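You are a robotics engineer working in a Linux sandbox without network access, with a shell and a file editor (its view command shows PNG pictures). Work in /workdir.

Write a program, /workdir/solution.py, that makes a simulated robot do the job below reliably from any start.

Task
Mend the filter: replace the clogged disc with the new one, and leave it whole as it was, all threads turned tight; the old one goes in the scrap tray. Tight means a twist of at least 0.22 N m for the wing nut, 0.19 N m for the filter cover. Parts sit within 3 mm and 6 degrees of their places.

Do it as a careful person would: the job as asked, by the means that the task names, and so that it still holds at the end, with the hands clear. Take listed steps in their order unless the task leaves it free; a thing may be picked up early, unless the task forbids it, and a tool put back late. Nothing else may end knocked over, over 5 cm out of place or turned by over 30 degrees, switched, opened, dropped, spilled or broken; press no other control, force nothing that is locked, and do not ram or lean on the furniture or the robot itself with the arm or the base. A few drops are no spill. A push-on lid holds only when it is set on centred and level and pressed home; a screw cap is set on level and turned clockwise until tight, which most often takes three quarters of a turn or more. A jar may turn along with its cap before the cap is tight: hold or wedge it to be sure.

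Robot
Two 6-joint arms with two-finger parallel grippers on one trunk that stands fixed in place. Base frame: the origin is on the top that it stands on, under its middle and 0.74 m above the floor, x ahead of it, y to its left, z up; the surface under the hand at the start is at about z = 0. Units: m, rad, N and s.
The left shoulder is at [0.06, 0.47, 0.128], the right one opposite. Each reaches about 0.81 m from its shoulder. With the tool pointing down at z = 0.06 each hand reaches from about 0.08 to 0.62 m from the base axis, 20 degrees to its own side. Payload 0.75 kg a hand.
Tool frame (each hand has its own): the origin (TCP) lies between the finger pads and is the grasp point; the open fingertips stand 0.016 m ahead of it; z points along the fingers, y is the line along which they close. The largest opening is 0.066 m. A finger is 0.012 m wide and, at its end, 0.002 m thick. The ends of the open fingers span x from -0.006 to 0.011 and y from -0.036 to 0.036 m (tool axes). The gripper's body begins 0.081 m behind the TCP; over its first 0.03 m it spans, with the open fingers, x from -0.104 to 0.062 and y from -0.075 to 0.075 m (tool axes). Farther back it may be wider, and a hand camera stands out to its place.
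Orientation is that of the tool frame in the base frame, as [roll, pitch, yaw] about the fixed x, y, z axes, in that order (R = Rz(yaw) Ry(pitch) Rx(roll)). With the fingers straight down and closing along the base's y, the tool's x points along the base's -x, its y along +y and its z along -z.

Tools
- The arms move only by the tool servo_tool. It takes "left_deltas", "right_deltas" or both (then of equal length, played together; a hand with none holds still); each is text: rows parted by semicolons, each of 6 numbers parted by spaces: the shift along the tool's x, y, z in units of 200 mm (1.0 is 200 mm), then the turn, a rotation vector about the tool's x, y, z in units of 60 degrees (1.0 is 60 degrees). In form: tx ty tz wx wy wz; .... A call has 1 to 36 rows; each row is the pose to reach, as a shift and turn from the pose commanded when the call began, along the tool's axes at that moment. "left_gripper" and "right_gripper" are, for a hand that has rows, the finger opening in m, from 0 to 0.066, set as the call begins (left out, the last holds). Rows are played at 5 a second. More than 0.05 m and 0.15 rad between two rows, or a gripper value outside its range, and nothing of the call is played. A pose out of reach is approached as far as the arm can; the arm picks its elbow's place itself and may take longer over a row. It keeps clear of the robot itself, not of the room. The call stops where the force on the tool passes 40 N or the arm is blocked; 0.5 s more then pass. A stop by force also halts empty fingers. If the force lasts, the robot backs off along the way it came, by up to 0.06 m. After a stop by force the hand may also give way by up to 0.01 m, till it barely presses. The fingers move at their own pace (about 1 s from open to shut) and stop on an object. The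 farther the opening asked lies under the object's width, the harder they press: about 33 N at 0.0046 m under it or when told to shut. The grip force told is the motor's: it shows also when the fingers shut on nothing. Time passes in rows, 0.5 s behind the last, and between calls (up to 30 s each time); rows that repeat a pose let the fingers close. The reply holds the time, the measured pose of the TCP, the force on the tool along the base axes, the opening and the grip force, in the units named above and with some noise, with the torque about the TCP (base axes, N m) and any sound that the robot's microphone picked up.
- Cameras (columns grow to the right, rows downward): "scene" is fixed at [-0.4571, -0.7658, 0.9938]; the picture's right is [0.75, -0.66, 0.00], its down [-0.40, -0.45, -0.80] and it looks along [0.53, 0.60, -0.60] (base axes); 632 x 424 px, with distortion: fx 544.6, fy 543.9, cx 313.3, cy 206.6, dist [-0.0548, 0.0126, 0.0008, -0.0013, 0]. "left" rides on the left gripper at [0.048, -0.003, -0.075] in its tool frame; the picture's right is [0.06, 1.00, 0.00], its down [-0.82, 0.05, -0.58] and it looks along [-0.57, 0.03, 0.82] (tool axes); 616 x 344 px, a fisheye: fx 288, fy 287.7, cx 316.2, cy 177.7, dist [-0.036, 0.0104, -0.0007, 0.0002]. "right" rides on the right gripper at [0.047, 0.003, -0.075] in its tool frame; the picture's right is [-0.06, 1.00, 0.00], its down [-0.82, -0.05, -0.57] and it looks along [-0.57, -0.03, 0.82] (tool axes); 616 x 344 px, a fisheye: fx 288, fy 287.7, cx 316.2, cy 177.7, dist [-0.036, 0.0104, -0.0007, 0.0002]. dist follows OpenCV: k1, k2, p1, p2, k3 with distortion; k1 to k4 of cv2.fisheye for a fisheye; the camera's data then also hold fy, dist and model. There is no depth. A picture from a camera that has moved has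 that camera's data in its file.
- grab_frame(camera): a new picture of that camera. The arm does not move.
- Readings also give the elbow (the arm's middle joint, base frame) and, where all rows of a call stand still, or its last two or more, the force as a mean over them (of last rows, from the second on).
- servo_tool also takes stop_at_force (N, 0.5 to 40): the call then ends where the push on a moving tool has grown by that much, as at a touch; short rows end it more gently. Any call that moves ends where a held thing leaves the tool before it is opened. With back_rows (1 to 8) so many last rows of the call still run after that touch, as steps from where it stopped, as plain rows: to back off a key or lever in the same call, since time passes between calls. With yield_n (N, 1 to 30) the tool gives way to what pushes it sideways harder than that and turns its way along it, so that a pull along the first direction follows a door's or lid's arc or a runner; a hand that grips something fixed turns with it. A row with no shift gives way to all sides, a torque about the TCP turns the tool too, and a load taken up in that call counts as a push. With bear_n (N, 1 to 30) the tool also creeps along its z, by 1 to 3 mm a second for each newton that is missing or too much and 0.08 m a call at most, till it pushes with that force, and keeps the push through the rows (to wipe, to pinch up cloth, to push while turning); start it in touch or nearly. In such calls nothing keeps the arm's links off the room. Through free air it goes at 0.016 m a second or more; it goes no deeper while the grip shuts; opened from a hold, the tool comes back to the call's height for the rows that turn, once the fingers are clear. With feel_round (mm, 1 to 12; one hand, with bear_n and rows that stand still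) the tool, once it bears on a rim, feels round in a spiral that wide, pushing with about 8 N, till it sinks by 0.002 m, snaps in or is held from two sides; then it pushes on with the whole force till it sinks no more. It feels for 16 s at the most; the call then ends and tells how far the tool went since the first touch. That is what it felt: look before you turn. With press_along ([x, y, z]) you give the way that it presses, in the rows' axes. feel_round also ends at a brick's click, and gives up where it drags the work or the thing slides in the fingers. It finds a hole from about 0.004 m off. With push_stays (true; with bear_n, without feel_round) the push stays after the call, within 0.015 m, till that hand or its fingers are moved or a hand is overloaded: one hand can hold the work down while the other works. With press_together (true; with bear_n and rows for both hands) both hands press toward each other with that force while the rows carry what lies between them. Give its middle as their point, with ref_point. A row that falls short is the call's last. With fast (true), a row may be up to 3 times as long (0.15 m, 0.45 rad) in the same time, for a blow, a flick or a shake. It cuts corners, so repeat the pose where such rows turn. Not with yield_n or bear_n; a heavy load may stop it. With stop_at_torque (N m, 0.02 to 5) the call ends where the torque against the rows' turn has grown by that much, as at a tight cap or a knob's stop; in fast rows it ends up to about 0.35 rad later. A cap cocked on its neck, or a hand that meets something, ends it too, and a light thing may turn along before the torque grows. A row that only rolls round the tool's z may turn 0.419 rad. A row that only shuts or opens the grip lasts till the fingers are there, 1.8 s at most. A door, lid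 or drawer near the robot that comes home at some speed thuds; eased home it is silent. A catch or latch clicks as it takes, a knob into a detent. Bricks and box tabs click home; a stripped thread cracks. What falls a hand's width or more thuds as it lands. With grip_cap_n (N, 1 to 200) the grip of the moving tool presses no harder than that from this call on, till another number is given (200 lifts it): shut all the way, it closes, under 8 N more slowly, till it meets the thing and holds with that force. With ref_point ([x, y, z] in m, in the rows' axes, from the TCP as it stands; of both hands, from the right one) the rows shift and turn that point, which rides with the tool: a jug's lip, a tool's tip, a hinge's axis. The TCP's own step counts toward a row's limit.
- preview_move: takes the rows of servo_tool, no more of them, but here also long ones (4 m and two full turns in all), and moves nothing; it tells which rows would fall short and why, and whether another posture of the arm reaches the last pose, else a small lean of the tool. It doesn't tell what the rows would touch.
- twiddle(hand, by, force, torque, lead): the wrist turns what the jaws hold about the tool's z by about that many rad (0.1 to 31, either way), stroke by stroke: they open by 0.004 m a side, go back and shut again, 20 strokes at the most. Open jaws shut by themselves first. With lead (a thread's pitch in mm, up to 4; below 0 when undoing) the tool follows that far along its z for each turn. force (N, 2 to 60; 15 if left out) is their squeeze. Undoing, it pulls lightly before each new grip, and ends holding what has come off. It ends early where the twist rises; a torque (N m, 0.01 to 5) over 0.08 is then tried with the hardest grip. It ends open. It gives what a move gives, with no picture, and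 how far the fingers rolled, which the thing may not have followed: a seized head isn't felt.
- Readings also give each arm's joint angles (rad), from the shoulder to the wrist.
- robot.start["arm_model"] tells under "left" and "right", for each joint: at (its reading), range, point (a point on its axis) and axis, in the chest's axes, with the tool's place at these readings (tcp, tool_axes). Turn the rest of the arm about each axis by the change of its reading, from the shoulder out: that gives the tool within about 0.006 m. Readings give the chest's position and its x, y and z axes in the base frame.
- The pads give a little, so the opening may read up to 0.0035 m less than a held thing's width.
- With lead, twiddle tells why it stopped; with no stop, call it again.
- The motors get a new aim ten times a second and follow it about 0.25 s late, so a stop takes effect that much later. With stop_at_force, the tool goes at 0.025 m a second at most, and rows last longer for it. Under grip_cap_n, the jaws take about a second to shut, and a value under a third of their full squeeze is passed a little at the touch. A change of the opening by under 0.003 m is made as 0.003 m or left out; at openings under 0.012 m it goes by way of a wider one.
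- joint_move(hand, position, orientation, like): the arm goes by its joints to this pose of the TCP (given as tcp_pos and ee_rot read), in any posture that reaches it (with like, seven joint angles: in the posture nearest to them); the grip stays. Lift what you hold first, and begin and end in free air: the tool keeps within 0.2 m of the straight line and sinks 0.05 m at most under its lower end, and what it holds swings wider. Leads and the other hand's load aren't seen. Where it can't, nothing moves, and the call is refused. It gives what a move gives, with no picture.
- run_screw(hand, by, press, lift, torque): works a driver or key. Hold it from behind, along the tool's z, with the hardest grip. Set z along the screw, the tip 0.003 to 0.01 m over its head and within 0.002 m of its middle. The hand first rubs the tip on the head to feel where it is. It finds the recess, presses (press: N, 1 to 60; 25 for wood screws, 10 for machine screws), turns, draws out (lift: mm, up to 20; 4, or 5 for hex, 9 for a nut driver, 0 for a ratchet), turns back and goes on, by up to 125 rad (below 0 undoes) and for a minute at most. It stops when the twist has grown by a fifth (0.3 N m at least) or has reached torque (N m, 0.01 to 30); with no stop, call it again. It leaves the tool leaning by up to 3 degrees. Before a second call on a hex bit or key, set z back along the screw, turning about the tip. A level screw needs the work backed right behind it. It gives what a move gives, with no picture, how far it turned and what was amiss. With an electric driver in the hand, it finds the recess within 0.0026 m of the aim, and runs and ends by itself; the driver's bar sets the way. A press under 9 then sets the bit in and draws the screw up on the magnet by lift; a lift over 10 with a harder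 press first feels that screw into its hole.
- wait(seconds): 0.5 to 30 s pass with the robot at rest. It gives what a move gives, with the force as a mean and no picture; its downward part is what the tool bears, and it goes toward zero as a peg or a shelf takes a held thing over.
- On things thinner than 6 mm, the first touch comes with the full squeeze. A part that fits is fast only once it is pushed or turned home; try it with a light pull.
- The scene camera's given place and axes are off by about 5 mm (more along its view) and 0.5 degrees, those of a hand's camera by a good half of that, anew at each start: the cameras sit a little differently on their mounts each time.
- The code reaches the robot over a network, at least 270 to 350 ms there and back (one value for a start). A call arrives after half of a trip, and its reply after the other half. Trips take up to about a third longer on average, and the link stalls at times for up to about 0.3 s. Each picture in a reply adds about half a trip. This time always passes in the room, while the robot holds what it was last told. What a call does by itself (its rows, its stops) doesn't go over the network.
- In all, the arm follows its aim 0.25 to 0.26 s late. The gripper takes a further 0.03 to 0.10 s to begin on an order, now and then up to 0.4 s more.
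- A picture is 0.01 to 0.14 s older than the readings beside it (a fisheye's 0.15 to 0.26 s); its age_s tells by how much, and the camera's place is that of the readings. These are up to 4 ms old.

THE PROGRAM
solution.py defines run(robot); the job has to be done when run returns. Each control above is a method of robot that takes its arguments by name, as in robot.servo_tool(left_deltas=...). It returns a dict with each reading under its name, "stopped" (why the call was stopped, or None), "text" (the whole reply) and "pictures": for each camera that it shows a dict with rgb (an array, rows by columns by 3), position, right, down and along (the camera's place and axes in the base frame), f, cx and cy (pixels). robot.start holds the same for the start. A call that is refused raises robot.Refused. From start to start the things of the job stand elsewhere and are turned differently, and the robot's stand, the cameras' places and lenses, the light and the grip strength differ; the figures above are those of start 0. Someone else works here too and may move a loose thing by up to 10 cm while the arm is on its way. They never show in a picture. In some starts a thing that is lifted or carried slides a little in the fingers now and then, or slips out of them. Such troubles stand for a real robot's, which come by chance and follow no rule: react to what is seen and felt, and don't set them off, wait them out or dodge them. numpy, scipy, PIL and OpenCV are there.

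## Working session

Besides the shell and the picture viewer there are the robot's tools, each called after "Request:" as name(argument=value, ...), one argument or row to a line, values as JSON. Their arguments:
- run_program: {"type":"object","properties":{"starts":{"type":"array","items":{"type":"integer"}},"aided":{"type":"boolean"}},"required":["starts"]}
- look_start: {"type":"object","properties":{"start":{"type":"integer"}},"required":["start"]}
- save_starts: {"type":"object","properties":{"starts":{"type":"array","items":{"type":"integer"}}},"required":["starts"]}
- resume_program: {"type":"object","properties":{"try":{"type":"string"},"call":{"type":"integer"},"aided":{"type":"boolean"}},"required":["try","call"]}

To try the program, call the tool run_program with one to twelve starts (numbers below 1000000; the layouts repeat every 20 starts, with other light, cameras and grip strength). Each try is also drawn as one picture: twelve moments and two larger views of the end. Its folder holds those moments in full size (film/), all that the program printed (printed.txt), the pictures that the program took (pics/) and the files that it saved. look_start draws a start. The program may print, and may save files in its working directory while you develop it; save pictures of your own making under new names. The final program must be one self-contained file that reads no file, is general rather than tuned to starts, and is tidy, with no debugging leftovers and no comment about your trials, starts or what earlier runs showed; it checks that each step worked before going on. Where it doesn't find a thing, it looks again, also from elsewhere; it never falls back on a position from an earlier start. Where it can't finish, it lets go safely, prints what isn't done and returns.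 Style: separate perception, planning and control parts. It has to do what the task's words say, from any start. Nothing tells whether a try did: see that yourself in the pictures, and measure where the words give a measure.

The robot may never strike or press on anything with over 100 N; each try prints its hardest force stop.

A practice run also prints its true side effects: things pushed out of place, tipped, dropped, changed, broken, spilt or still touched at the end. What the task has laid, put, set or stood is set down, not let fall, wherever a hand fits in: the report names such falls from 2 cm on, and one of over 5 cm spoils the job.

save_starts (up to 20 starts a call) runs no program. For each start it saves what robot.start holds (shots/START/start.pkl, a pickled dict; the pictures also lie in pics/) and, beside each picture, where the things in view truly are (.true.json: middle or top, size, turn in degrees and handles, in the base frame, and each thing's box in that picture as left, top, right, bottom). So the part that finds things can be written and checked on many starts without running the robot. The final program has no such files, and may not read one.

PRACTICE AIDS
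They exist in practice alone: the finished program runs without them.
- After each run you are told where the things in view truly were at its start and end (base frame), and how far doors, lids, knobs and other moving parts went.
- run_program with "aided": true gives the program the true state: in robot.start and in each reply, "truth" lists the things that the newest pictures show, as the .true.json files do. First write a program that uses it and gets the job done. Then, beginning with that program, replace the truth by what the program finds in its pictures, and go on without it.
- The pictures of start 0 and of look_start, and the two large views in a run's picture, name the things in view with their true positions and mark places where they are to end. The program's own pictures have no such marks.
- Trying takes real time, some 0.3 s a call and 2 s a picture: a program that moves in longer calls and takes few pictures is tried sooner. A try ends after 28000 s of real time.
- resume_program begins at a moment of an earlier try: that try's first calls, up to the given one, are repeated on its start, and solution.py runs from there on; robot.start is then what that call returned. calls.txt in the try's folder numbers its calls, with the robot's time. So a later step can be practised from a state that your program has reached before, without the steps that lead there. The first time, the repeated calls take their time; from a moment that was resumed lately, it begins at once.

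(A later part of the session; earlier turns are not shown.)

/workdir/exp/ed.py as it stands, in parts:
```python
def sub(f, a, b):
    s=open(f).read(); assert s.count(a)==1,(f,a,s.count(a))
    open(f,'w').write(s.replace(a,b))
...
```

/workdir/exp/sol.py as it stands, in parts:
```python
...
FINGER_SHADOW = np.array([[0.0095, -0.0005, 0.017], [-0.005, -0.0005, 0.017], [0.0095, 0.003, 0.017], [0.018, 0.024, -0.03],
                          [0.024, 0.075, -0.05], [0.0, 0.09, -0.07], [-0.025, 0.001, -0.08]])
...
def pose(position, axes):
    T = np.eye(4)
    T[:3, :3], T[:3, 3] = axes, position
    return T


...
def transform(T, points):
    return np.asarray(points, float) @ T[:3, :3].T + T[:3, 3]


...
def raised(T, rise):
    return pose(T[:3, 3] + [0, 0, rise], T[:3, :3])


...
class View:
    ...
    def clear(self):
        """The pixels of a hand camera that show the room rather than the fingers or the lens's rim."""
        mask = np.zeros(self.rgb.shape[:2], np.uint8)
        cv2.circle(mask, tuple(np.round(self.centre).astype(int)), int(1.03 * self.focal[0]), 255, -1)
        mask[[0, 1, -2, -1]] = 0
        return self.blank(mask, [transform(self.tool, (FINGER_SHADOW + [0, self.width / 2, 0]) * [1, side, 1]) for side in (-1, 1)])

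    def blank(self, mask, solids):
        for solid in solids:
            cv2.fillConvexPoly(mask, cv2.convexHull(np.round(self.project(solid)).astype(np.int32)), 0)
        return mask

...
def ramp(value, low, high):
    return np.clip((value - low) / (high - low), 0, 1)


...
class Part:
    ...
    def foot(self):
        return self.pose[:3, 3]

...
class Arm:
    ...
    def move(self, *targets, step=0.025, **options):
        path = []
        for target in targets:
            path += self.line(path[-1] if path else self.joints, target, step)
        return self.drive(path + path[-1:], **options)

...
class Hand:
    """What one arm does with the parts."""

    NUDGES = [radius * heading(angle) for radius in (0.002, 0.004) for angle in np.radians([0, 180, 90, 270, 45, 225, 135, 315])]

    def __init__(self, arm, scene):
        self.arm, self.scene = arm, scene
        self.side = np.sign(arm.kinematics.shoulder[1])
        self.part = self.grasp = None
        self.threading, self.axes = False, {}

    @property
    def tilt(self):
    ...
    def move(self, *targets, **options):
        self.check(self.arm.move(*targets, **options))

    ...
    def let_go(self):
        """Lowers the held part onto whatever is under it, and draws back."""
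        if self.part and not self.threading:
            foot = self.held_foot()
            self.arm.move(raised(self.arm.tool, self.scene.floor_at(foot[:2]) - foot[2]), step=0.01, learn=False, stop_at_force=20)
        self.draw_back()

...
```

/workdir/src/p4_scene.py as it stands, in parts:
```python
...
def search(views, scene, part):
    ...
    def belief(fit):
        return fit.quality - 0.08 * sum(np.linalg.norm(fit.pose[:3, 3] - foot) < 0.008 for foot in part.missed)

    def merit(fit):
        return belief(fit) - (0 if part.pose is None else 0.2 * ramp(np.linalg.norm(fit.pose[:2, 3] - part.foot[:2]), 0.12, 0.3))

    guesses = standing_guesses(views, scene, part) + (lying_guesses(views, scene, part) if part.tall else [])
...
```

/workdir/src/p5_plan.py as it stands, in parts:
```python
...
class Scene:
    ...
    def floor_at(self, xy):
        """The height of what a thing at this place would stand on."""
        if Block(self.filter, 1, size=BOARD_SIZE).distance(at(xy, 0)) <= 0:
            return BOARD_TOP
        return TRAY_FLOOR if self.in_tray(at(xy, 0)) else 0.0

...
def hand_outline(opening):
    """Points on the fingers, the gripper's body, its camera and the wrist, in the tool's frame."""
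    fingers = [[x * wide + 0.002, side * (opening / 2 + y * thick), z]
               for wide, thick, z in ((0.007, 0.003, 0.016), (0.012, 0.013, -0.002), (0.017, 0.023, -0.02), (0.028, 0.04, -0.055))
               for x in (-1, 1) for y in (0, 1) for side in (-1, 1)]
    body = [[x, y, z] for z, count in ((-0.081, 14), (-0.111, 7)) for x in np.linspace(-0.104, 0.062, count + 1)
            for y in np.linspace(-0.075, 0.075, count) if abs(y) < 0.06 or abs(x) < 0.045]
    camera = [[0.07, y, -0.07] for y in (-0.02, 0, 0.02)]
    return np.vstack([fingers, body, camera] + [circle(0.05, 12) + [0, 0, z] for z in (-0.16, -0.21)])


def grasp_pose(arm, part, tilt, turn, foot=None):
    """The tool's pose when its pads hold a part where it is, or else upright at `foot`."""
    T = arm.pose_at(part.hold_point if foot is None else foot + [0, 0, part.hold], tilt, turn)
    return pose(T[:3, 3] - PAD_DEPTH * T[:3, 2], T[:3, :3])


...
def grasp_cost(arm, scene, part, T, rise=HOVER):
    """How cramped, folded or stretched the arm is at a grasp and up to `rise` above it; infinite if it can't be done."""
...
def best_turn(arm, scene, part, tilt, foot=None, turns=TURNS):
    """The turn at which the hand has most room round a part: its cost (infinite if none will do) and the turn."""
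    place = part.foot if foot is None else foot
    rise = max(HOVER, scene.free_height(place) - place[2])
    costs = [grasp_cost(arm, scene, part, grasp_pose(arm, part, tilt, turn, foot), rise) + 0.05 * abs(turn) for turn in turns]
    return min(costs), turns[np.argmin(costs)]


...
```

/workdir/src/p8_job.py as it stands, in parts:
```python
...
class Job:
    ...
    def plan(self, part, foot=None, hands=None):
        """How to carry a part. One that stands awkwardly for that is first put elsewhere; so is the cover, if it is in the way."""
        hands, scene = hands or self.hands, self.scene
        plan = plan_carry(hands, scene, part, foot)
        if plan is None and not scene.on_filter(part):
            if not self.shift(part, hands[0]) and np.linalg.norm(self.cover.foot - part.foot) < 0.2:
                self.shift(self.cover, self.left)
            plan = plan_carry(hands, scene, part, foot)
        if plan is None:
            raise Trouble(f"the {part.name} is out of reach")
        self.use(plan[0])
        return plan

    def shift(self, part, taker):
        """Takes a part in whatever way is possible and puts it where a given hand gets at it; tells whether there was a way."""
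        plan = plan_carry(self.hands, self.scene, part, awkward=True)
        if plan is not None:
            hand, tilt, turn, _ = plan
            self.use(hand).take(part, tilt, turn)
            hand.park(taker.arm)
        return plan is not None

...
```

```bash
cd /workdir/exp; ./edit dev <<'EOF'
from ed import *
sub('p1_geometry.py','''        return self.blank(mask, [transform(self.tool, (FINGER_SHADOW + [0, self.width / 2, 0]) * [1, side, 1]) for side in (-1, 1)])
''','''        finger = FINGER_SHADOW + [0, self.width / 2, 0]
        return self.blank(mask, [transform(self.tool, finger * [1, side, 1]) for side in (-1, 1)])
''')
sub('p4_scene.py','''        return belief(fit) - (0 if part.pose is None else 0.2 * ramp(np.linalg.norm(fit.pose[:2, 3] - part.foot[:2]), 0.12, 0.3))
''','''        distance = 0 if part.pose is None else np.linalg.norm(fit.pose[:2, 3] - part.foot[:2])
        return belief(fit) - 0.2 * ramp(distance, 0.12, 0.3)
''')
sub('p5_plan.py','''    fingers = [[x * wide + 0.002, side * (opening / 2 + y * thick), z]
               for wide, thick, z in ((0.007, 0.003, 0.016), (0.012, 0.013, -0.002), (0.017, 0.023, -0.02), (0.028, 0.04, -0.055))
''','''    sections = (0.007, 0.003, 0.016), (0.012, 0.013, -0.002), (0.017, 0.023, -0.02), (0.028, 0.04, -0.055)
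    fingers = [[x * wide + 0.002, side * (opening / 2 + y * thick), z] for wide, thick, z in sections
''')
sub('p5_plan.py','''    costs = [grasp_cost(arm, scene, part, grasp_pose(arm, part, tilt, turn, foot), rise) + 0.05 * abs(turn) for turn in turns]
''','''    costs = [grasp_cost(arm, scene, part, grasp_pose(arm, part, tilt, turn, foot), rise) + 0.05 * abs(turn)
             for turn in turns]
''')
sub('p7_hand.py','''(0.002, 0.004) for angle in np''','''(0.002, 0.004)
              for angle in np''')
sub('p7_hand.py','''            self.arm.move(raised(self.arm.tool, self.scene.floor_at(foot[:2]) - foot[2]), step=0.01, learn=False, stop_at_force=20)
''','''            lowest = raised(self.arm.tool, self.scene.floor_at(foot[:2]) - foot[2])
            self.arm.move(lowest, step=0.01, learn=False, stop_at_force=20)
''')
sub('p8_job.py','''One that stands awkwardly for that is first put elsewhere; so is the cover, if it is in the way."""''','''If it stands awkwardly for that, it is first put elsewhere, or else the cover beside it."""''')
sub('p8_job.py','''Takes a part in whatever way is possible and puts it where a given hand gets at it; tells whether there was a way.''','''Takes a part in any way possible and puts it where a given hand gets at it; tells whether there was a way.''')
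EOF
grep -v '#DEV' sol.py | awk 'length>125{print FNR": "length}'; python3 dry.py 0.1 0.02 '[0]' '[18]'
```

```text
18 0 ok 2581 44 s 3 events []
```

Request:
run_program(
  starts=[78,60,61,62,63,64,65,66,67,68],
)

```text
start 78: the program ran to its end; ended at 1377 s after 675 calls; force stops 1, the hardest at 40 N; side effects: none; picture: runs/024_start78/film.png
truly, at the start (base frame, m): disc middle [0.107, -0.157, 0.007], turned -16.0 degrees; yellow disc middle [0.19, 0.0, 0.087], turned -90.0 degrees; blue disc middle [0.19, 0.0, 0.101], turned -90.0 degrees; yellow disc middle [0.19, 0.0, 0.115], turned -90.0 degrees; blue disc middle [0.19, 0.0, 0.129], turned -90.0 degrees; pressure ring middle [0.19, 0.0, 0.142], turned -90.0 degrees; wing nut middle [0.19, 0.0, 0.158], turned -90.0 degrees; filter cover middle [0.19, 0.0, 0.124], turned -90.0 degrees; clogged disc middle [0.19, 0.0, 0.073], turned -90.0 degrees; scrap tray top [0.26, -0.27, 0.004], turned -90.0 degrees; scrap tray middle [0.26, -0.27, 0.013], turned -90.0 degrees; drilled log middle [0.305, 0.695, 0.036], turned -90.0 degrees; drilled log middle [0.225, 0.695, 0.036], turned -90.0 degrees; thumb nut middle [0.145, 0.65, 0.009], turned -90.0 degrees; thick bamboo tube middle [0.232, 0.777, 0.041], turned -90.0 degrees; thumb nut middle [0.145, 0.71, 0.009], turned -90.0 degrees
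truly, at the end (base frame, m): disc middle [0.19, -0.001, 0.073], turned -22.0 degrees; yellow disc middle [0.19, 0.0, 0.087], turned -85.0 degrees; blue disc middle [0.19, 0.001, 0.101], turned -89.0 degrees; yellow disc middle [0.19, 0.0, 0.115], turned -90.0 degrees; blue disc middle [0.19, 0.0, 0.129], turned -89.0 degrees; pressure ring middle [0.19, 0.0, 0.142], turned -57.0 degrees; wing nut middle [0.19, 0.0, 0.158], turned -103.0 degrees; filter cover middle [0.19, 0.0, 0.124], turned 25.0 degrees; clogged disc middle [0.258, -0.271, 0.011], turned -170.0 degrees; scrap tray top [0.26, -0.27, 0.004], turned -90.0 degrees; scrap tray middle [0.26, -0.27, 0.013], turned -90.0 degrees; leaflet middle [0.414, 0.096, 0.133], turned -78.0 degrees; thumb nut middle [0.145, 0.65, 0.009], turned -90.0 degrees; drilled log middle [0.225, 0.695, 0.036], turned -90.0 degrees
The filter is mended.

start 60: the program ran to its end; ended at 1275 s after 638 calls; force stops 0; side effects: none; picture: runs/024_start60/film.png
truly, at the start (base frame, m): disc middle [0.1, -0.039, 0.007], turned 150.0 degrees; yellow disc middle [0.29, 0.0, 0.087], turned -90.0 degrees; blue disc middle [0.29, 0.0, 0.101], turned -90.0 degrees; yellow disc middle [0.29, 0.0, 0.115], turned -90.0 degrees; blue disc middle [0.29, 0.0, 0.129], turned -90.0 degrees; pressure ring middle [0.29, 0.0, 0.142], turned -90.0 degrees; wing nut middle [0.29, 0.0, 0.158], turned -90.0 degrees; filter cover middle [0.29, 0.0, 0.124], turned -90.0 degrees; clogged disc middle [0.29, 0.0, 0.073], turned -90.0 degrees; scrap tray top [0.316, -0.2, 0.004], turned -78.0 degrees; scrap tray middle [0.316, -0.2, 0.013], turned -78.0 degrees; leaflet middle [0.561, -0.08, 0.133], turned -95.0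 degrees
truly, at the end (base frame, m): disc middle [0.29, 0.0, 0.073], turned -111.0 degrees; yellow disc middle [0.29, 0.0, 0.087], turned -94.0 degrees; blue disc middle [0.29, -0.001, 0.101], turned -89.0 degrees; yellow disc middle [0.29, -0.001, 0.115], turned -88.0 degrees; blue disc middle [0.29, -0.001, 0.129], turned -96.0 degrees; pressure ring middle [0.291, 0.0, 0.142], turned -95.0 degrees; wing nut middle [0.29, 0.0, 0.158], turned -107.0 degrees; filter cover middle [0.29, 0.0, 0.124], turned -39.0 degrees; clogged disc middle [0.317, -0.2, 0.011], turned -132.0 degrees; scrap tray top [0.316, -0.2, 0.004], turned -78.0 degrees; scrap tray middle [0.316, -0.2, 0.013], turned -78.0 degrees; thumb nut middle [0.245, 0.65, 0.009], turned -90.0 degrees
The filter is mended.

start 61: the program ran to its end; ended at 1326 s after 623 calls; force stops 0; side effects: none; picture: runs/024_start61/film.png
truly, at the start (base frame, m): disc middle [0.104, -0.178, 0.007], turned 176.0 degrees; yellow disc middle [0.24, 0.05, 0.087], turned -90.0 degrees; blue disc middle [0.24, 0.05, 0.101], turned -90.0 degrees; yellow disc middle [0.24, 0.05, 0.115], turned -90.0 degrees; blue disc middle [0.24, 0.05, 0.129], turned -90.0 degrees; pressure ring middle [0.24, 0.05, 0.142], turned -90.0 degrees; wing nut middle [0.24, 0.05, 0.158], turned -90.0 degrees; filter cover middle [0.24, 0.05, 0.124], turned -90.0 degrees; clogged disc middle [0.24, 0.05, 0.073], turned -90.0 degrees; scrap tray top [0.31, -0.22, 0.004], turned -90.0 degrees; scrap tray middle [0.31, -0.22, 0.013], turned -90.0 degrees; drilled log middle [0.275, 0.745, 0.036], turned -90.0 degrees; thumb nut middle [0.195, 0.7, 0.009], turned -90.0 degrees; drilled log middle [0.355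, 0.745, 0.036], turned -90.0 degrees; leaflet middle [0.532, 0.046, 0.133], turned -83.0 degrees; thumb nut middle [0.195, 0.76, 0.009], turned -90.0 degrees
truly, at the end (base frame, m): disc middle [0.24, 0.049, 0.073], turned -172.0 degrees; yellow disc middle [0.24, 0.049, 0.087], turned -88.0 degrees; blue disc middle [0.24, 0.049, 0.101], turned -41.0 degrees; yellow disc middle [0.24, 0.05, 0.115], turned -89.0 degrees; blue disc middle [0.239, 0.05, 0.129], turned -80.0 degrees; pressure ring middle [0.239, 0.05, 0.142], turned -94.0 degrees; wing nut middle [0.24, 0.05, 0.158], turned -94.0 degrees; filter cover middle [0.24, 0.05, 0.124], turned 27.0 degrees; clogged disc middle [0.31, -0.219, 0.011], turned -165.0 degrees; scrap tray top [0.31, -0.22, 0.004], turned -90.0 degrees; scrap tray middle [0.31, -0.22, 0.013], turned -90.0 degrees
Trouble: the blue disc is not where it should be.
The filter is mended.

start 62: the program ran to its end; ended at 1272 s after 610 calls; force stops 0; side effects: none; picture: runs/024_start62/film.png
truly, at the start (base frame, m): disc middle [0.109, 0.02, 0.007], turned -26.0 degrees; yellow disc middle [0.24, 0.05, 0.087], turned -90.0 degrees; blue disc middle [0.24, 0.05, 0.101], turned -90.0 degrees; yellow disc middle [0.24, 0.05, 0.115], turned -90.0 degrees; blue disc middle [0.24, 0.05, 0.129], turned -90.0 degrees; pressure ring middle [0.24, 0.05, 0.142], turned -90.0 degrees; wing nut middle [0.24, 0.05, 0.158], turned -90.0 degrees; filter cover middle [0.24, 0.05, 0.124], turned -90.0 degrees; clogged disc middle [0.24, 0.05, 0.073], turned -90.0 degrees; scrap tray top [0.31, -0.22, 0.004], turned -90.0 degrees; scrap tray middle [0.31, -0.22, 0.013], turned -90.0 degrees; leaflet middle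 [0.504, 0.003, 0.133], turned -92.0 degrees
truly, at the end (base frame, m): disc middle [0.24, 0.05, 0.073], turned 21.0 degrees; yellow disc middle [0.24, 0.049, 0.087], turned -89.0 degrees; blue disc middle [0.24, 0.049, 0.101], turned -80.0 degrees; yellow disc middle [0.24, 0.049, 0.115], turned -77.0 degrees; blue disc middle [0.241, 0.05, 0.129], turned -108.0 degrees; pressure ring middle [0.241, 0.049, 0.142], turned -70.0 degrees; wing nut middle [0.24, 0.05, 0.158], turned -96.0 degrees; filter cover middle [0.24, 0.05, 0.124], turned 26.0 degrees; clogged disc middle [0.311, -0.221, 0.011], turned -168.0 degrees; scrap tray top [0.31, -0.22, 0.004], turned -90.0 degrees; scrap tray middle [0.31, -0.22, 0.013], turned -90.0 degrees
Trouble: the blue disc is not where it should be.
The filter is mended.

start 63: the program ran to its end; ended at 1348 s after 651 calls; force stops 0; side effects: none; picture: runs/024_start63/film.png
truly, at the start (base frame, m): disc middle [0.216, -0.162, 0.007], turned 117.0 degrees; yellow disc middle [0.29, 0.0, 0.087], turned -90.0 degrees; blue disc middle [0.29, 0.0, 0.101], turned -90.0 degrees; yellow disc middle [0.29, 0.0, 0.115], turned -90.0 degrees; blue disc middle [0.29, 0.0, 0.129], turned -90.0 degrees; pressure ring middle [0.29, 0.0, 0.142], turned -90.0 degrees; wing nut middle [0.29, 0.0, 0.158], turned -90.0 degrees; filter cover middle [0.29, 0.0, 0.124], turned -90.0 degrees; clogged disc middle [0.29, 0.0, 0.073], turned -90.0 degrees; scrap tray top [0.36, -0.27, 0.004], turned -90.0 degrees; scrap tray middle [0.36, -0.27, 0.013], turned -90.0 degrees; thumb nut middle [0.245, 0.65, 0.009], turned -90.0 degrees; drilled log middle [0.325, 0.695, 0.036], turned -90.0 degrees; drilled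 log middle [0.405, 0.695, 0.036], turned -90.0 degrees; thumb nut middle [0.245, 0.71, 0.009], turned -90.0 degrees; leaflet middle [0.589, -0.104, 0.133], turned -99.0 degrees
truly, at the end (base frame, m): disc middle [0.29, 0.0, 0.073], turned 116.0 degrees; yellow disc middle [0.29, -0.001, 0.087], turned -87.0 degrees; blue disc middle [0.291, 0.0, 0.101], turned -90.0 degrees; yellow disc middle [0.29, -0.001, 0.115], turned -83.0 degrees; blue disc middle [0.291, 0.0, 0.129], turned -79.0 degrees; pressure ring middle [0.29, 0.0, 0.142], turned -53.0 degrees; wing nut middle [0.29, 0.0, 0.158], turned -89.0 degrees; filter cover middle [0.29, 0.0, 0.124], turned -7.0 degrees; clogged disc middle [0.361, -0.274, 0.011], turned -117.0 degrees; scrap tray top [0.36, -0.27, 0.004], turned -90.0 degrees; scrap tray middle [0.36, -0.27, 0.013], turned -90.0 degrees; thumb nut middle [0.245, 0.65, 0.009], turned -90.0 degrees
Trouble: the clogged disc slipped out of the fingers.
Trouble: the pressure ring is not where it should be.
The filter is mended.

start 64: the program ran to its end; ended at 1241 s after 609 calls; force stops 0; side effects: none; picture: runs/024_start64/film.png
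truly, at the start (base frame, m): disc middle [0.23, -0.07, 0.007], turned 99.0 degrees; yellow disc middle [0.14, 0.05, 0.087], turned -90.0 degrees; blue disc middle [0.14, 0.05, 0.101], turned -90.0 degrees; yellow disc middle [0.14, 0.05, 0.115], turned -90.0 degrees; blue disc middle [0.14, 0.05, 0.129], turned -90.0 degrees; pressure ring middle [0.14, 0.05, 0.142], turned -90.0 degrees; wing nut middle [0.14, 0.05, 0.158], turned -90.0 degrees; filter cover middle [0.14, 0.05, 0.124], turned -90.0 degrees; clogged disc middle [0.14, 0.05, 0.073], turned -90.0 degrees; scrap tray top [0.21, -0.22, 0.004], turned -90.0 degrees; leaflet middle [0.422, 0.13, 0.133], turned -103.0 degrees; scrap tray middle [0.21, -0.22, 0.013], turned -90.0 degrees
truly, at the end (base frame, m): disc middle [0.14, 0.049, 0.073], turned 81.0 degrees; yellow disc middle [0.14, 0.049, 0.087], turned -74.0 degrees; blue disc middle [0.14, 0.049, 0.101], turned -92.0 degrees; yellow disc middle [0.14, 0.049, 0.115], turned -88.0 degrees; blue disc middle [0.14, 0.049, 0.129], turned -91.0 degrees; pressure ring middle [0.141, 0.05, 0.142], turned -86.0 degrees; wing nut middle [0.14, 0.05, 0.158], turned 73.0 degrees; filter cover middle [0.14, 0.05, 0.124], turned 25.0 degrees; clogged disc middle [0.211, -0.221, 0.011], turned -160.0 degrees; scrap tray top [0.21, -0.22, 0.004], turned -90.0 degrees; scrap tray middle [0.21, -0.22, 0.013], turned -90.0 degrees; leaflet middle [0.422, 0.13, 0.133], turned -103.0 degrees
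Trouble: the yellow disc is not where it should be.
The filter is mended.

start 65: the program ran to its end; ended at 1270 s after 627 calls; force stops 0; side effects: none; picture: runs/024_start65/film.png
truly, at the start (base frame, m): disc middle [0.331, -0.064, 0.007], turned 113.0 degrees; yellow disc middle [0.24, 0.0, 0.087], turned -90.0 degrees; blue disc middle [0.24, 0.0, 0.101], turned -90.0 degrees; yellow disc middle [0.24, 0.0, 0.115], turned -90.0 degrees; blue disc middle [0.24, 0.0, 0.129], turned -90.0 degrees; pressure ring middle [0.24, 0.0, 0.142], turned -90.0 degrees; wing nut middle [0.24, 0.0, 0.158], turned -90.0 degrees; filter cover middle [0.24, 0.0, 0.124], turned -90.0 degrees; clogged disc middle [0.24, 0.0, 0.073], turned -90.0 degrees; scrap tray top [0.214, -0.192, 0.004], turned 9.0 degrees; scrap tray middle [0.214, -0.192, 0.013], turned 9.0 degrees; leaflet middle [0.478, -0.108, 0.133], turned -91.0 degrees
truly, at the end (base frame, m): disc middle [0.241, 0.0, 0.073], turned 144.0 degrees; yellow disc middle [0.24, -0.001, 0.087], turned -86.0 degrees; blue disc middle [0.241, -0.001, 0.101], turned -133.0 degrees; yellow disc middle [0.24, -0.001, 0.115], turned -89.0 degrees; blue disc middle [0.24, 0.0, 0.129], turned -93.0 degrees; pressure ring middle [0.24, 0.0, 0.142], turned -84.0 degrees; filter cover middle [0.24, 0.0, 0.124], turned -44.0 degrees; clogged disc middle [0.216, -0.194, 0.011], turned -49.0 degrees; scrap tray top [0.214, -0.192, 0.004], turned 9.0 degrees; scrap tray middle [0.214, -0.192, 0.013], turned 9.0 degrees; leaflet middle [0.478, -0.108, 0.133], turned -91.0 degrees; thumb nut middle [0.195, 0.65, 0.009], turned -90.0 degrees; drilled log middle [0.275, 0.695, 0.036], turned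 -90.0 degrees
Trouble: the blue disc is not where it should be.
The filter is mended.

start 66: the program ran to its end; ended at 1229 s after 619 calls; force stops 0; side effects: none; picture: runs/024_start66/film.png
truly, at the start (base frame, m): disc middle [0.129, -0.241, 0.007], turned 97.0 degrees; yellow disc middle [0.29, 0.0, 0.087], turned -90.0 degrees; blue disc middle [0.29, 0.0, 0.101], turned -90.0 degrees; yellow disc middle [0.29, 0.0, 0.115], turned -90.0 degrees; blue disc middle [0.29, 0.0, 0.129], turned -90.0 degrees; pressure ring middle [0.29, 0.0, 0.142], turned -90.0 degrees; wing nut middle [0.29, 0.0, 0.158], turned -90.0 degrees; filter cover middle [0.29, 0.0, 0.124], turned -90.0 degrees; clogged disc middle [0.29, 0.0, 0.073], turned -90.0 degrees; scrap tray top [0.36, -0.27, 0.004], turned -90.0 degrees; scrap tray middle [0.36, -0.27, 0.013], turned -90.0 degrees; thumb nut middle [0.245, 0.65, 0.009], turned -90.0 degrees; drilled log middle [0.325, 0.695, 0.036], turned -90.0 degrees; drilled log middle [0.405, 0.695, 0.036], turned -90.0 degrees; leaflet middle [0.568, -0.103, 0.133], turned -97.0 degrees; thumb nut middle [0.245, 0.71, 0.009], turned -90.0 degrees
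truly, at the end (base frame, m): disc middle [0.29, -0.001, 0.073], turned 133.0 degrees; yellow disc middle [0.29, -0.001, 0.087], turned -100.0 degrees; blue disc middle [0.29, -0.001, 0.101], turned -94.0 degrees; yellow disc middle [0.29, -0.001, 0.115], turned -89.0 degrees; blue disc middle [0.29, 0.0, 0.129], turned -79.0 degrees; pressure ring middle [0.29, 0.0, 0.142], turned -89.0 degrees; wing nut middle [0.29, 0.0, 0.158], turned -92.0 degrees; filter cover middle [0.29, 0.0, 0.124], turned 12.0 degrees; clogged disc middle [0.36, -0.275, 0.011], turned -150.0 degrees; scrap tray top [0.36, -0.27, 0.004], turned -90.0 degrees; scrap tray middle [0.36, -0.27, 0.013], turned -90.0 degrees
The filter is mended.

start 67: the program ran to its end; ended at 1253 s after 581 calls; force stops 0; side effects: none; picture: runs/024_start67/film.png
truly, at the start (base frame, m): disc middle [0.067, 0.111, 0.007], turned 65.0 degrees; yellow disc middle [0.19, 0.05, 0.087], turned -90.0 degrees; blue disc middle [0.19, 0.05, 0.101], turned -90.0 degrees; yellow disc middle [0.19, 0.05, 0.115], turned -90.0 degrees; blue disc middle [0.19, 0.05, 0.129], turned -90.0 degrees; pressure ring middle [0.19, 0.05, 0.142], turned -90.0 degrees; wing nut middle [0.19, 0.05, 0.158], turned -90.0 degrees; filter cover middle [0.19, 0.05, 0.124], turned -90.0 degrees; clogged disc middle [0.19, 0.05, 0.073], turned -90.0 degrees; scrap tray top [0.26, -0.22, 0.004], turned -90.0 degrees; leaflet middle [0.392, 0.121, 0.133], turned -92.0 degrees; scrap tray middle [0.26, -0.22, 0.013], turned -90.0 degrees
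truly, at the end (base frame, m): disc middle [0.19, 0.05, 0.073], turned 81.0 degrees; yellow disc middle [0.19, 0.05, 0.087], turned -90.0 degrees; blue disc middle [0.19, 0.05, 0.101], turned 3.0 degrees; yellow disc middle [0.189, 0.049, 0.115], turned -95.0 degrees; blue disc middle [0.19, 0.051, 0.129], turned -95.0 degrees; pressure ring middle [0.19, 0.05, 0.142], turned 3.0 degrees; wing nut middle [0.19, 0.05, 0.158], turned -99.0 degrees; filter cover middle [0.19, 0.05, 0.124], turned 32.0 degrees; clogged disc middle [0.258, -0.221, 0.011], turned -165.0 degrees; scrap tray top [0.26, -0.22, 0.004], turned -90.0 degrees; scrap tray middle [0.26, -0.22, 0.013], turned -90.0 degrees; leaflet middle [0.392, 0.121, 0.133], turned -92.0 degrees
The filter is mended.

start 68: the program ran to its end; ended at 1248 s after 617 calls; force stops 0; side effects: none; picture: runs/024_start68/film.png
truly, at the start (base frame, m): disc middle [0.13, -0.249, 0.007], turned 29.0 degrees; yellow disc middle [0.19, 0.0, 0.087], turned -90.0 degrees; blue disc middle [0.19, 0.0, 0.101], turned -90.0 degrees; yellow disc middle [0.19, 0.0, 0.115], turned -90.0 degrees; blue disc middle [0.19, 0.0, 0.129], turned -90.0 degrees; pressure ring middle [0.19, 0.0, 0.142], turned -90.0 degrees; wing nut middle [0.19, 0.0, 0.158], turned -90.0 degrees; filter cover middle [0.19, 0.0, 0.124], turned -90.0 degrees; clogged disc middle [0.19, 0.0, 0.073], turned -90.0 degrees; scrap tray top [0.26, -0.27, 0.004], turned -90.0 degrees; drilled log middle [0.305, 0.695, 0.036], turned -90.0 degrees; scrap tray middle [0.26, -0.27, 0.013], turned -90.0 degrees; drilled log middle [0.225, 0.695, 0.036], turned -90.0 degrees; thumb nut middle [0.145, 0.65, 0.009], turned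 -90.0 degrees; thick bamboo tube middle [0.232, 0.777, 0.041], turned -90.0 degrees; thumb nut middle [0.145, 0.71, 0.009], turned -90.0 degrees
truly, at the end (base frame, m): disc middle [0.19, 0.0, 0.073], turned 77.0 degrees; yellow disc middle [0.19, -0.001, 0.087], turned -86.0 degrees; blue disc middle [0.19, -0.001, 0.101], turned -89.0 degrees; yellow disc middle [0.19, 0.0, 0.115], turned -89.0 degrees; blue disc middle [0.191, 0.0, 0.129], turned -80.0 degrees; pressure ring middle [0.191, 0.0, 0.142], turned -55.0 degrees; wing nut middle [0.19, 0.0, 0.158], turned -102.0 degrees; filter cover middle [0.19, 0.0, 0.124], turned 36.0 degrees; clogged disc middle [0.263, -0.273, 0.011], turned 131.0 degrees; scrap tray top [0.26, -0.27, 0.004], turned -90.0 degrees; scrap tray middle [0.26, -0.27, 0.013], turned -90.0 degrees; leaflet middle [0.429, 0.084, 0.133], turned -103.0 degrees
The filter is mended.
```

```bash
cd /workdir/runs; grep -n "passed its limit" -B8 -A10 024_start78/trace.txt | cut -c1-330; for s in 78 60 61 62 63 64 65 66 67 68; do echo -n "$s: "; awk '/^STEP put_on_nut/{n="nut"} /^STEP put_on_cover/{printf "nut %s %s | ",t,a; n="cover"} /^tighten/{t=$2;a=$3} END{print "cover",t,a}' 024_start$s/trace.txt; done; sed -n '/STEP put_on_nut/,$p' 024_start65/trace.txt | grep -v "^  #" | cut -c1-150
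```

```text
484-  #398 servo l n=2  t=821.4 p=[192.7   2.3 158. ] F=[6.4, -20.1, -5.1] Mz=-0.07 w=0.0434 q6=0.017
485-  #399 servo l n=2  t=822.7 p=[192.7   2.5 158. ] F=[8.1, -22.3, -8.4] Mz=0.0 w=0.0436 q6=0.01
486-  #400 servo l n=2  t=824.0 p=[192.    2.5 152.6] F=[5.9, -13.7, 5.7] Mz=-0.03 w=0.0434 q6=0.014
487-lower [186.6  -2.1 121.9] [ 2.3 -1.9  3.1]
488-  #401 servo l n=3  t=825.5 p=[192.    2.5 143.7] F=[3.3, -5.4, 6.1] Mz=0.0 w=0.0434 q6=0.014
489-lower [186.6  -2.1 107.2] [ 2.3 -1.8  9. ]
490-  #402 servo l n=3  t=827.0 p=[192.3   2.6 145.7] F=[7.2, -31.5, -7.0] Mz=-0.03 w=0.0434 q6=0.019
491-  #403 servo l n=2  t=828.2 p=[192.5   2.7 146.3] F=[9.7, -30.4, -15.1] Mz=-0.05 w=0.0434 q6=0.019
492:  #404 servo l n=2  t=829.6 p=[192.    2.7 146.8] F=[0.1, -3.0, 1.2] Mz=0.02 w=0.0436 q6=0.017 stops so far: 1, the hardest at 40 N stopped in row 2 (left hand): the force on the tool passed its limit at 40 N (the readings are from after the stop); the commanded pose is now the measured one
493-  #405 servo l n=3  t=831.2 p=[191.9   2.6 142.9] F=[1.2, -12.9, 1.3] Mz=-0.04 w=0.0436 q6=0.021 stops so far: 1, the hardest at 40 N
494-lower [188.6  -0.1 107.2] [ 0.4 -3.6  8.1]
495-  #406 servo l n=3  t=832.7 p=[192.    2.9 151.9] F=[4.6, -6.0, -8.3] Mz=-0.03 w=0.0436 q6=0.017 stops so far: 1, the hardest at 40 N
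496-  #407 servo l n=2  t=834.0 p=[191.9   2.8 152.1] F=[1.7, 1.3, -0.9] Mz=-0.02 w=0.0436 q6=0.024 stops so far: 1, the hardest at 40 N
497-  #408 servo l n=2  t=835.3 p=[191.7   2.7 151.8] F=[2.3, -5.2, 3.9] Mz=0.02 w=0.0436 q6=0.023 stops so far: 1, the hardest at 40 N
498-  #409 servo l n=3  t=836.8 p=[191.5   2.6 143.5] F=[0.3, -3.0, 5.2] Mz=-0.02 w=0.0436 q6=0.01 stops so far: 1, the hardest at 40 N
499-lower [188.6  -4.1 107.2] [-0.3  0.5  8.8]
500-  #410 servo l n=3  t=838.3 p=[192.4   3.  153.1] F=[3.9, -21.9, -5.1] Mz=-0.04 w=0.0436 q6=0.012 stops so far: 1, the hardest at 40 N
501-  #411 servo l n=2  t=839.7 p=[192.3   3.1 154. ] F=[3.9, -21.4, -0.8] Mz=-0.05 w=0.0436 q6=0.016 stops so far: 1, the hardest at 40 N
502-  #412 servo l n=2  t=841.0 p=[192.3   3.1 154. ] F=[5.5, -26.3, 1.0] Mz=-0.04 w=0.0436 q6=0.016 stops so far: 1, the hardest at 40 N
78: nut 0.63 -0.0 | cover 0.39 -15.1
60: nut 0.49 -0.0 | cover 0.37 -8.6
61: nut 0.5 -0.2 | cover 0.37 -10.0
62: nut 0.54 -0.2 | cover 0.38 -9.3
63: nut 0.49 -0.0 | cover 0.39 -6.3
64: nut 0.5 -0.6 | cover 0.37 -16.1
65: nut 0.48 0.0 | cover 0.38 -8.1
66: nut 0.54 -0.1 | cover 0.38 -9.6
67: nut 0.61 -0.4 | cover 0.38 -11.4
68: nut 0.55 -0.1 | cover 0.39 -10.6
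STEP put_on_nut wing nut call 457 real 1062 MB 298
plan wing nut 0.97 left [0.  1.1 0. ]
fit wing nut [224.9 162.7   0. ] [-0.1  0.2 -0.1] 29 1.0 
seized wing nut 0.0408 [-0.5 -1.3  1.3 -0.5  0.1 -0.2]
held wing nut [ 0.4  0.7  0.4  0.  -0.2 -0.1] [96.9 96.9 92.7 55.6]
lower [242.3  -1.1 157. ] [-0.1  0.4 -0.5]
stroke -238 [242.3  -1.1 155.2] 0.1 0.0408
pull 0.005 0.1 8.8
pull 0.008 0.0 22.3
seized wing nut 0.0408 [ 1.3 -0.5 -1.   0.2 -0.1  0.2]
stroke -122 [242.3  -1.1 154.7] 0.1 0.0408
seized wing nut 0.0408 [-0.  -0.2  2.7 -0.   0.   0. ]
stroke -180 [242.3  -1.1 154.1] 0.04 0.0408
seized wing nut 0.0408 [ 0.3  0.2 -0.4 -0.1 -0.2  0.3]
stroke -180 [242.3  -1.1 153.5] 0.02 0.0408
seized wing nut 0.0408 [ 0.4  0.  -1.4 -0.1 -0.2  0.1]
stroke -180 [242.3  -1.1 152.9] 0.06 0.0408
seized wing nut 0.0408 [ 0.3  0.2 -1.2 -0.1 -0.3  0.1]
stroke -180 [242.3  -1.1 152.2] 0.05 0.0408
seized wing nut 0.0408 [ 0.1 -0.2 -0.1 -0.2 -0.1  0.2]
stroke -180 [242.3  -1.1 151.6] 0.09 0.0408
seized wing nut 0.0408 [ 0.4  0.1  0.  -0.1 -0.2 -0.2]
stroke -180 [242.3  -1.1 151. ] 0.05 0.0408
seized wing nut 0.0408 [ 0.8  0.2  0.6 -0.1 -0.3  0.3]
stroke -181 [242.3  -1.1 150.4] 0.07 0.0408
seized wing nut 0.0408 [-0.1 -0.2  1.3 -0.2 -0.2 -0.1]
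stroke -179 [242.3  -1.1 149.8] 0.06 0.0408
seized wing nut 0.0408 [-0.7 -0.3 -0.2 -0.7 -0.1 -0.1]
stroke -180 [242.3  -1.1 149.1] 0.06 0.0408
seized wing nut 0.0408 [-0.8 -0.6 -1.1  0.3  0.1  0. ]
stroke -181 [242.3  -1.1 148.5] 0.06 0.0408
seized wing nut 0.0408 [ 0.4 -0.1 -0.   0.   0.1  0.2]
stroke -117 [242.3  -1.1 148.1] -0.4 0.0411
tighten -0.02 0.0
tighten 0.48 0.0
fit wing nut [242.3  -1.1 148. ] [ 0.6 -0.2  0. ] -3 0.94 
STEP put_on_cover filter cover call 543 real 1281 MB 298
plan filter cover 0.6 left [22.9  0.   0. ]
fit filter cover [332.7 435.8   0. ] [-0.1 -0.3  0.4] -96 0.97 
seized filter cover 0.0372 [ 1.2 -1.1 -0.   0.   0.1 -0.4]
held filter cover [ 1.9  0.8 -2.6 -0.   1.   0.2] [87.7 87.6 87.6 85.5]
lower [243.3  -2.3 150.5] [-1.7  5.  -4.5]
lower [243.3  -2.3 135. ] [-2.1  5.5  0.6]
lower [243.3  -2.3 119.5] [ 0.8 -0.4 16.2]
lower [245.3  -2.3 119.5] [-0.9  1.6 16. ]
lower [241.3  -2.3 119.5] [-0.3  0.9  2. ]
lower [241.3  -2.3 104. ] [-0.3  1.8  3.7]
lower [241.3  -2.3  88.5] [ 1.8 -3.9 19. ]
lower [243.3  -0.3  88.5] [-1.3  2.5 -5.7]
lower [243.3  -0.3  73. ] [-1.3  2.8 -4.9]
lower [243.3  -0.3  57.5] [-0.6 -0.2  1.4]
fit filter cover [243.3  -2.3  59. ] [ 0.  -0.1  0.3] -158 0.98 
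fit filter cover [243.3  -2.4  59. ] [ 0.2 -0.1  0.3] -158 0.99 
seized filter cover 0.0372 [-1.   1.5  4.8 -0.3 -0.2 -0.1]
stroke -298 [243.5  -2.5  56.5] 0.07 0.0372
seized filter cover 0.0372 [-1.1 -0.3 -0.5 -0.2 -0.  -0.1]
stroke -298 [243.5  -2.5  54. ] 0.08 0.0372
seized filter cover 0.0374 [-1.1 -0.8 -0.6 -0.2 -0.  -0. ]
stroke -298 [243.5  -2.5  51.6] 0.05 0.0372
seized filter cover 0.0377 [-1.1 -0.4  1.2 -0.8 -0.2 -0.1]
stroke -170 [243.5  -2.5  50.1] -0.24 0.0377
tighten 0.16 0.0
tighten 0.23 -1.5
tighten 0.23 -2.5
tighten 0.26 -4.1
tighten 0.3 -5.2
tighten 0.32 -6.2
tighten 0.33 -7.4
tighten 0.38 -8.1
fit filter cover [243.5  -2.5  50. ] [-0.1 -0.   0.3] -149 0.97 
STEP empty_hands call 625 real 1510 MB 298
STEP use None call 625 real 1510 MB 298
```

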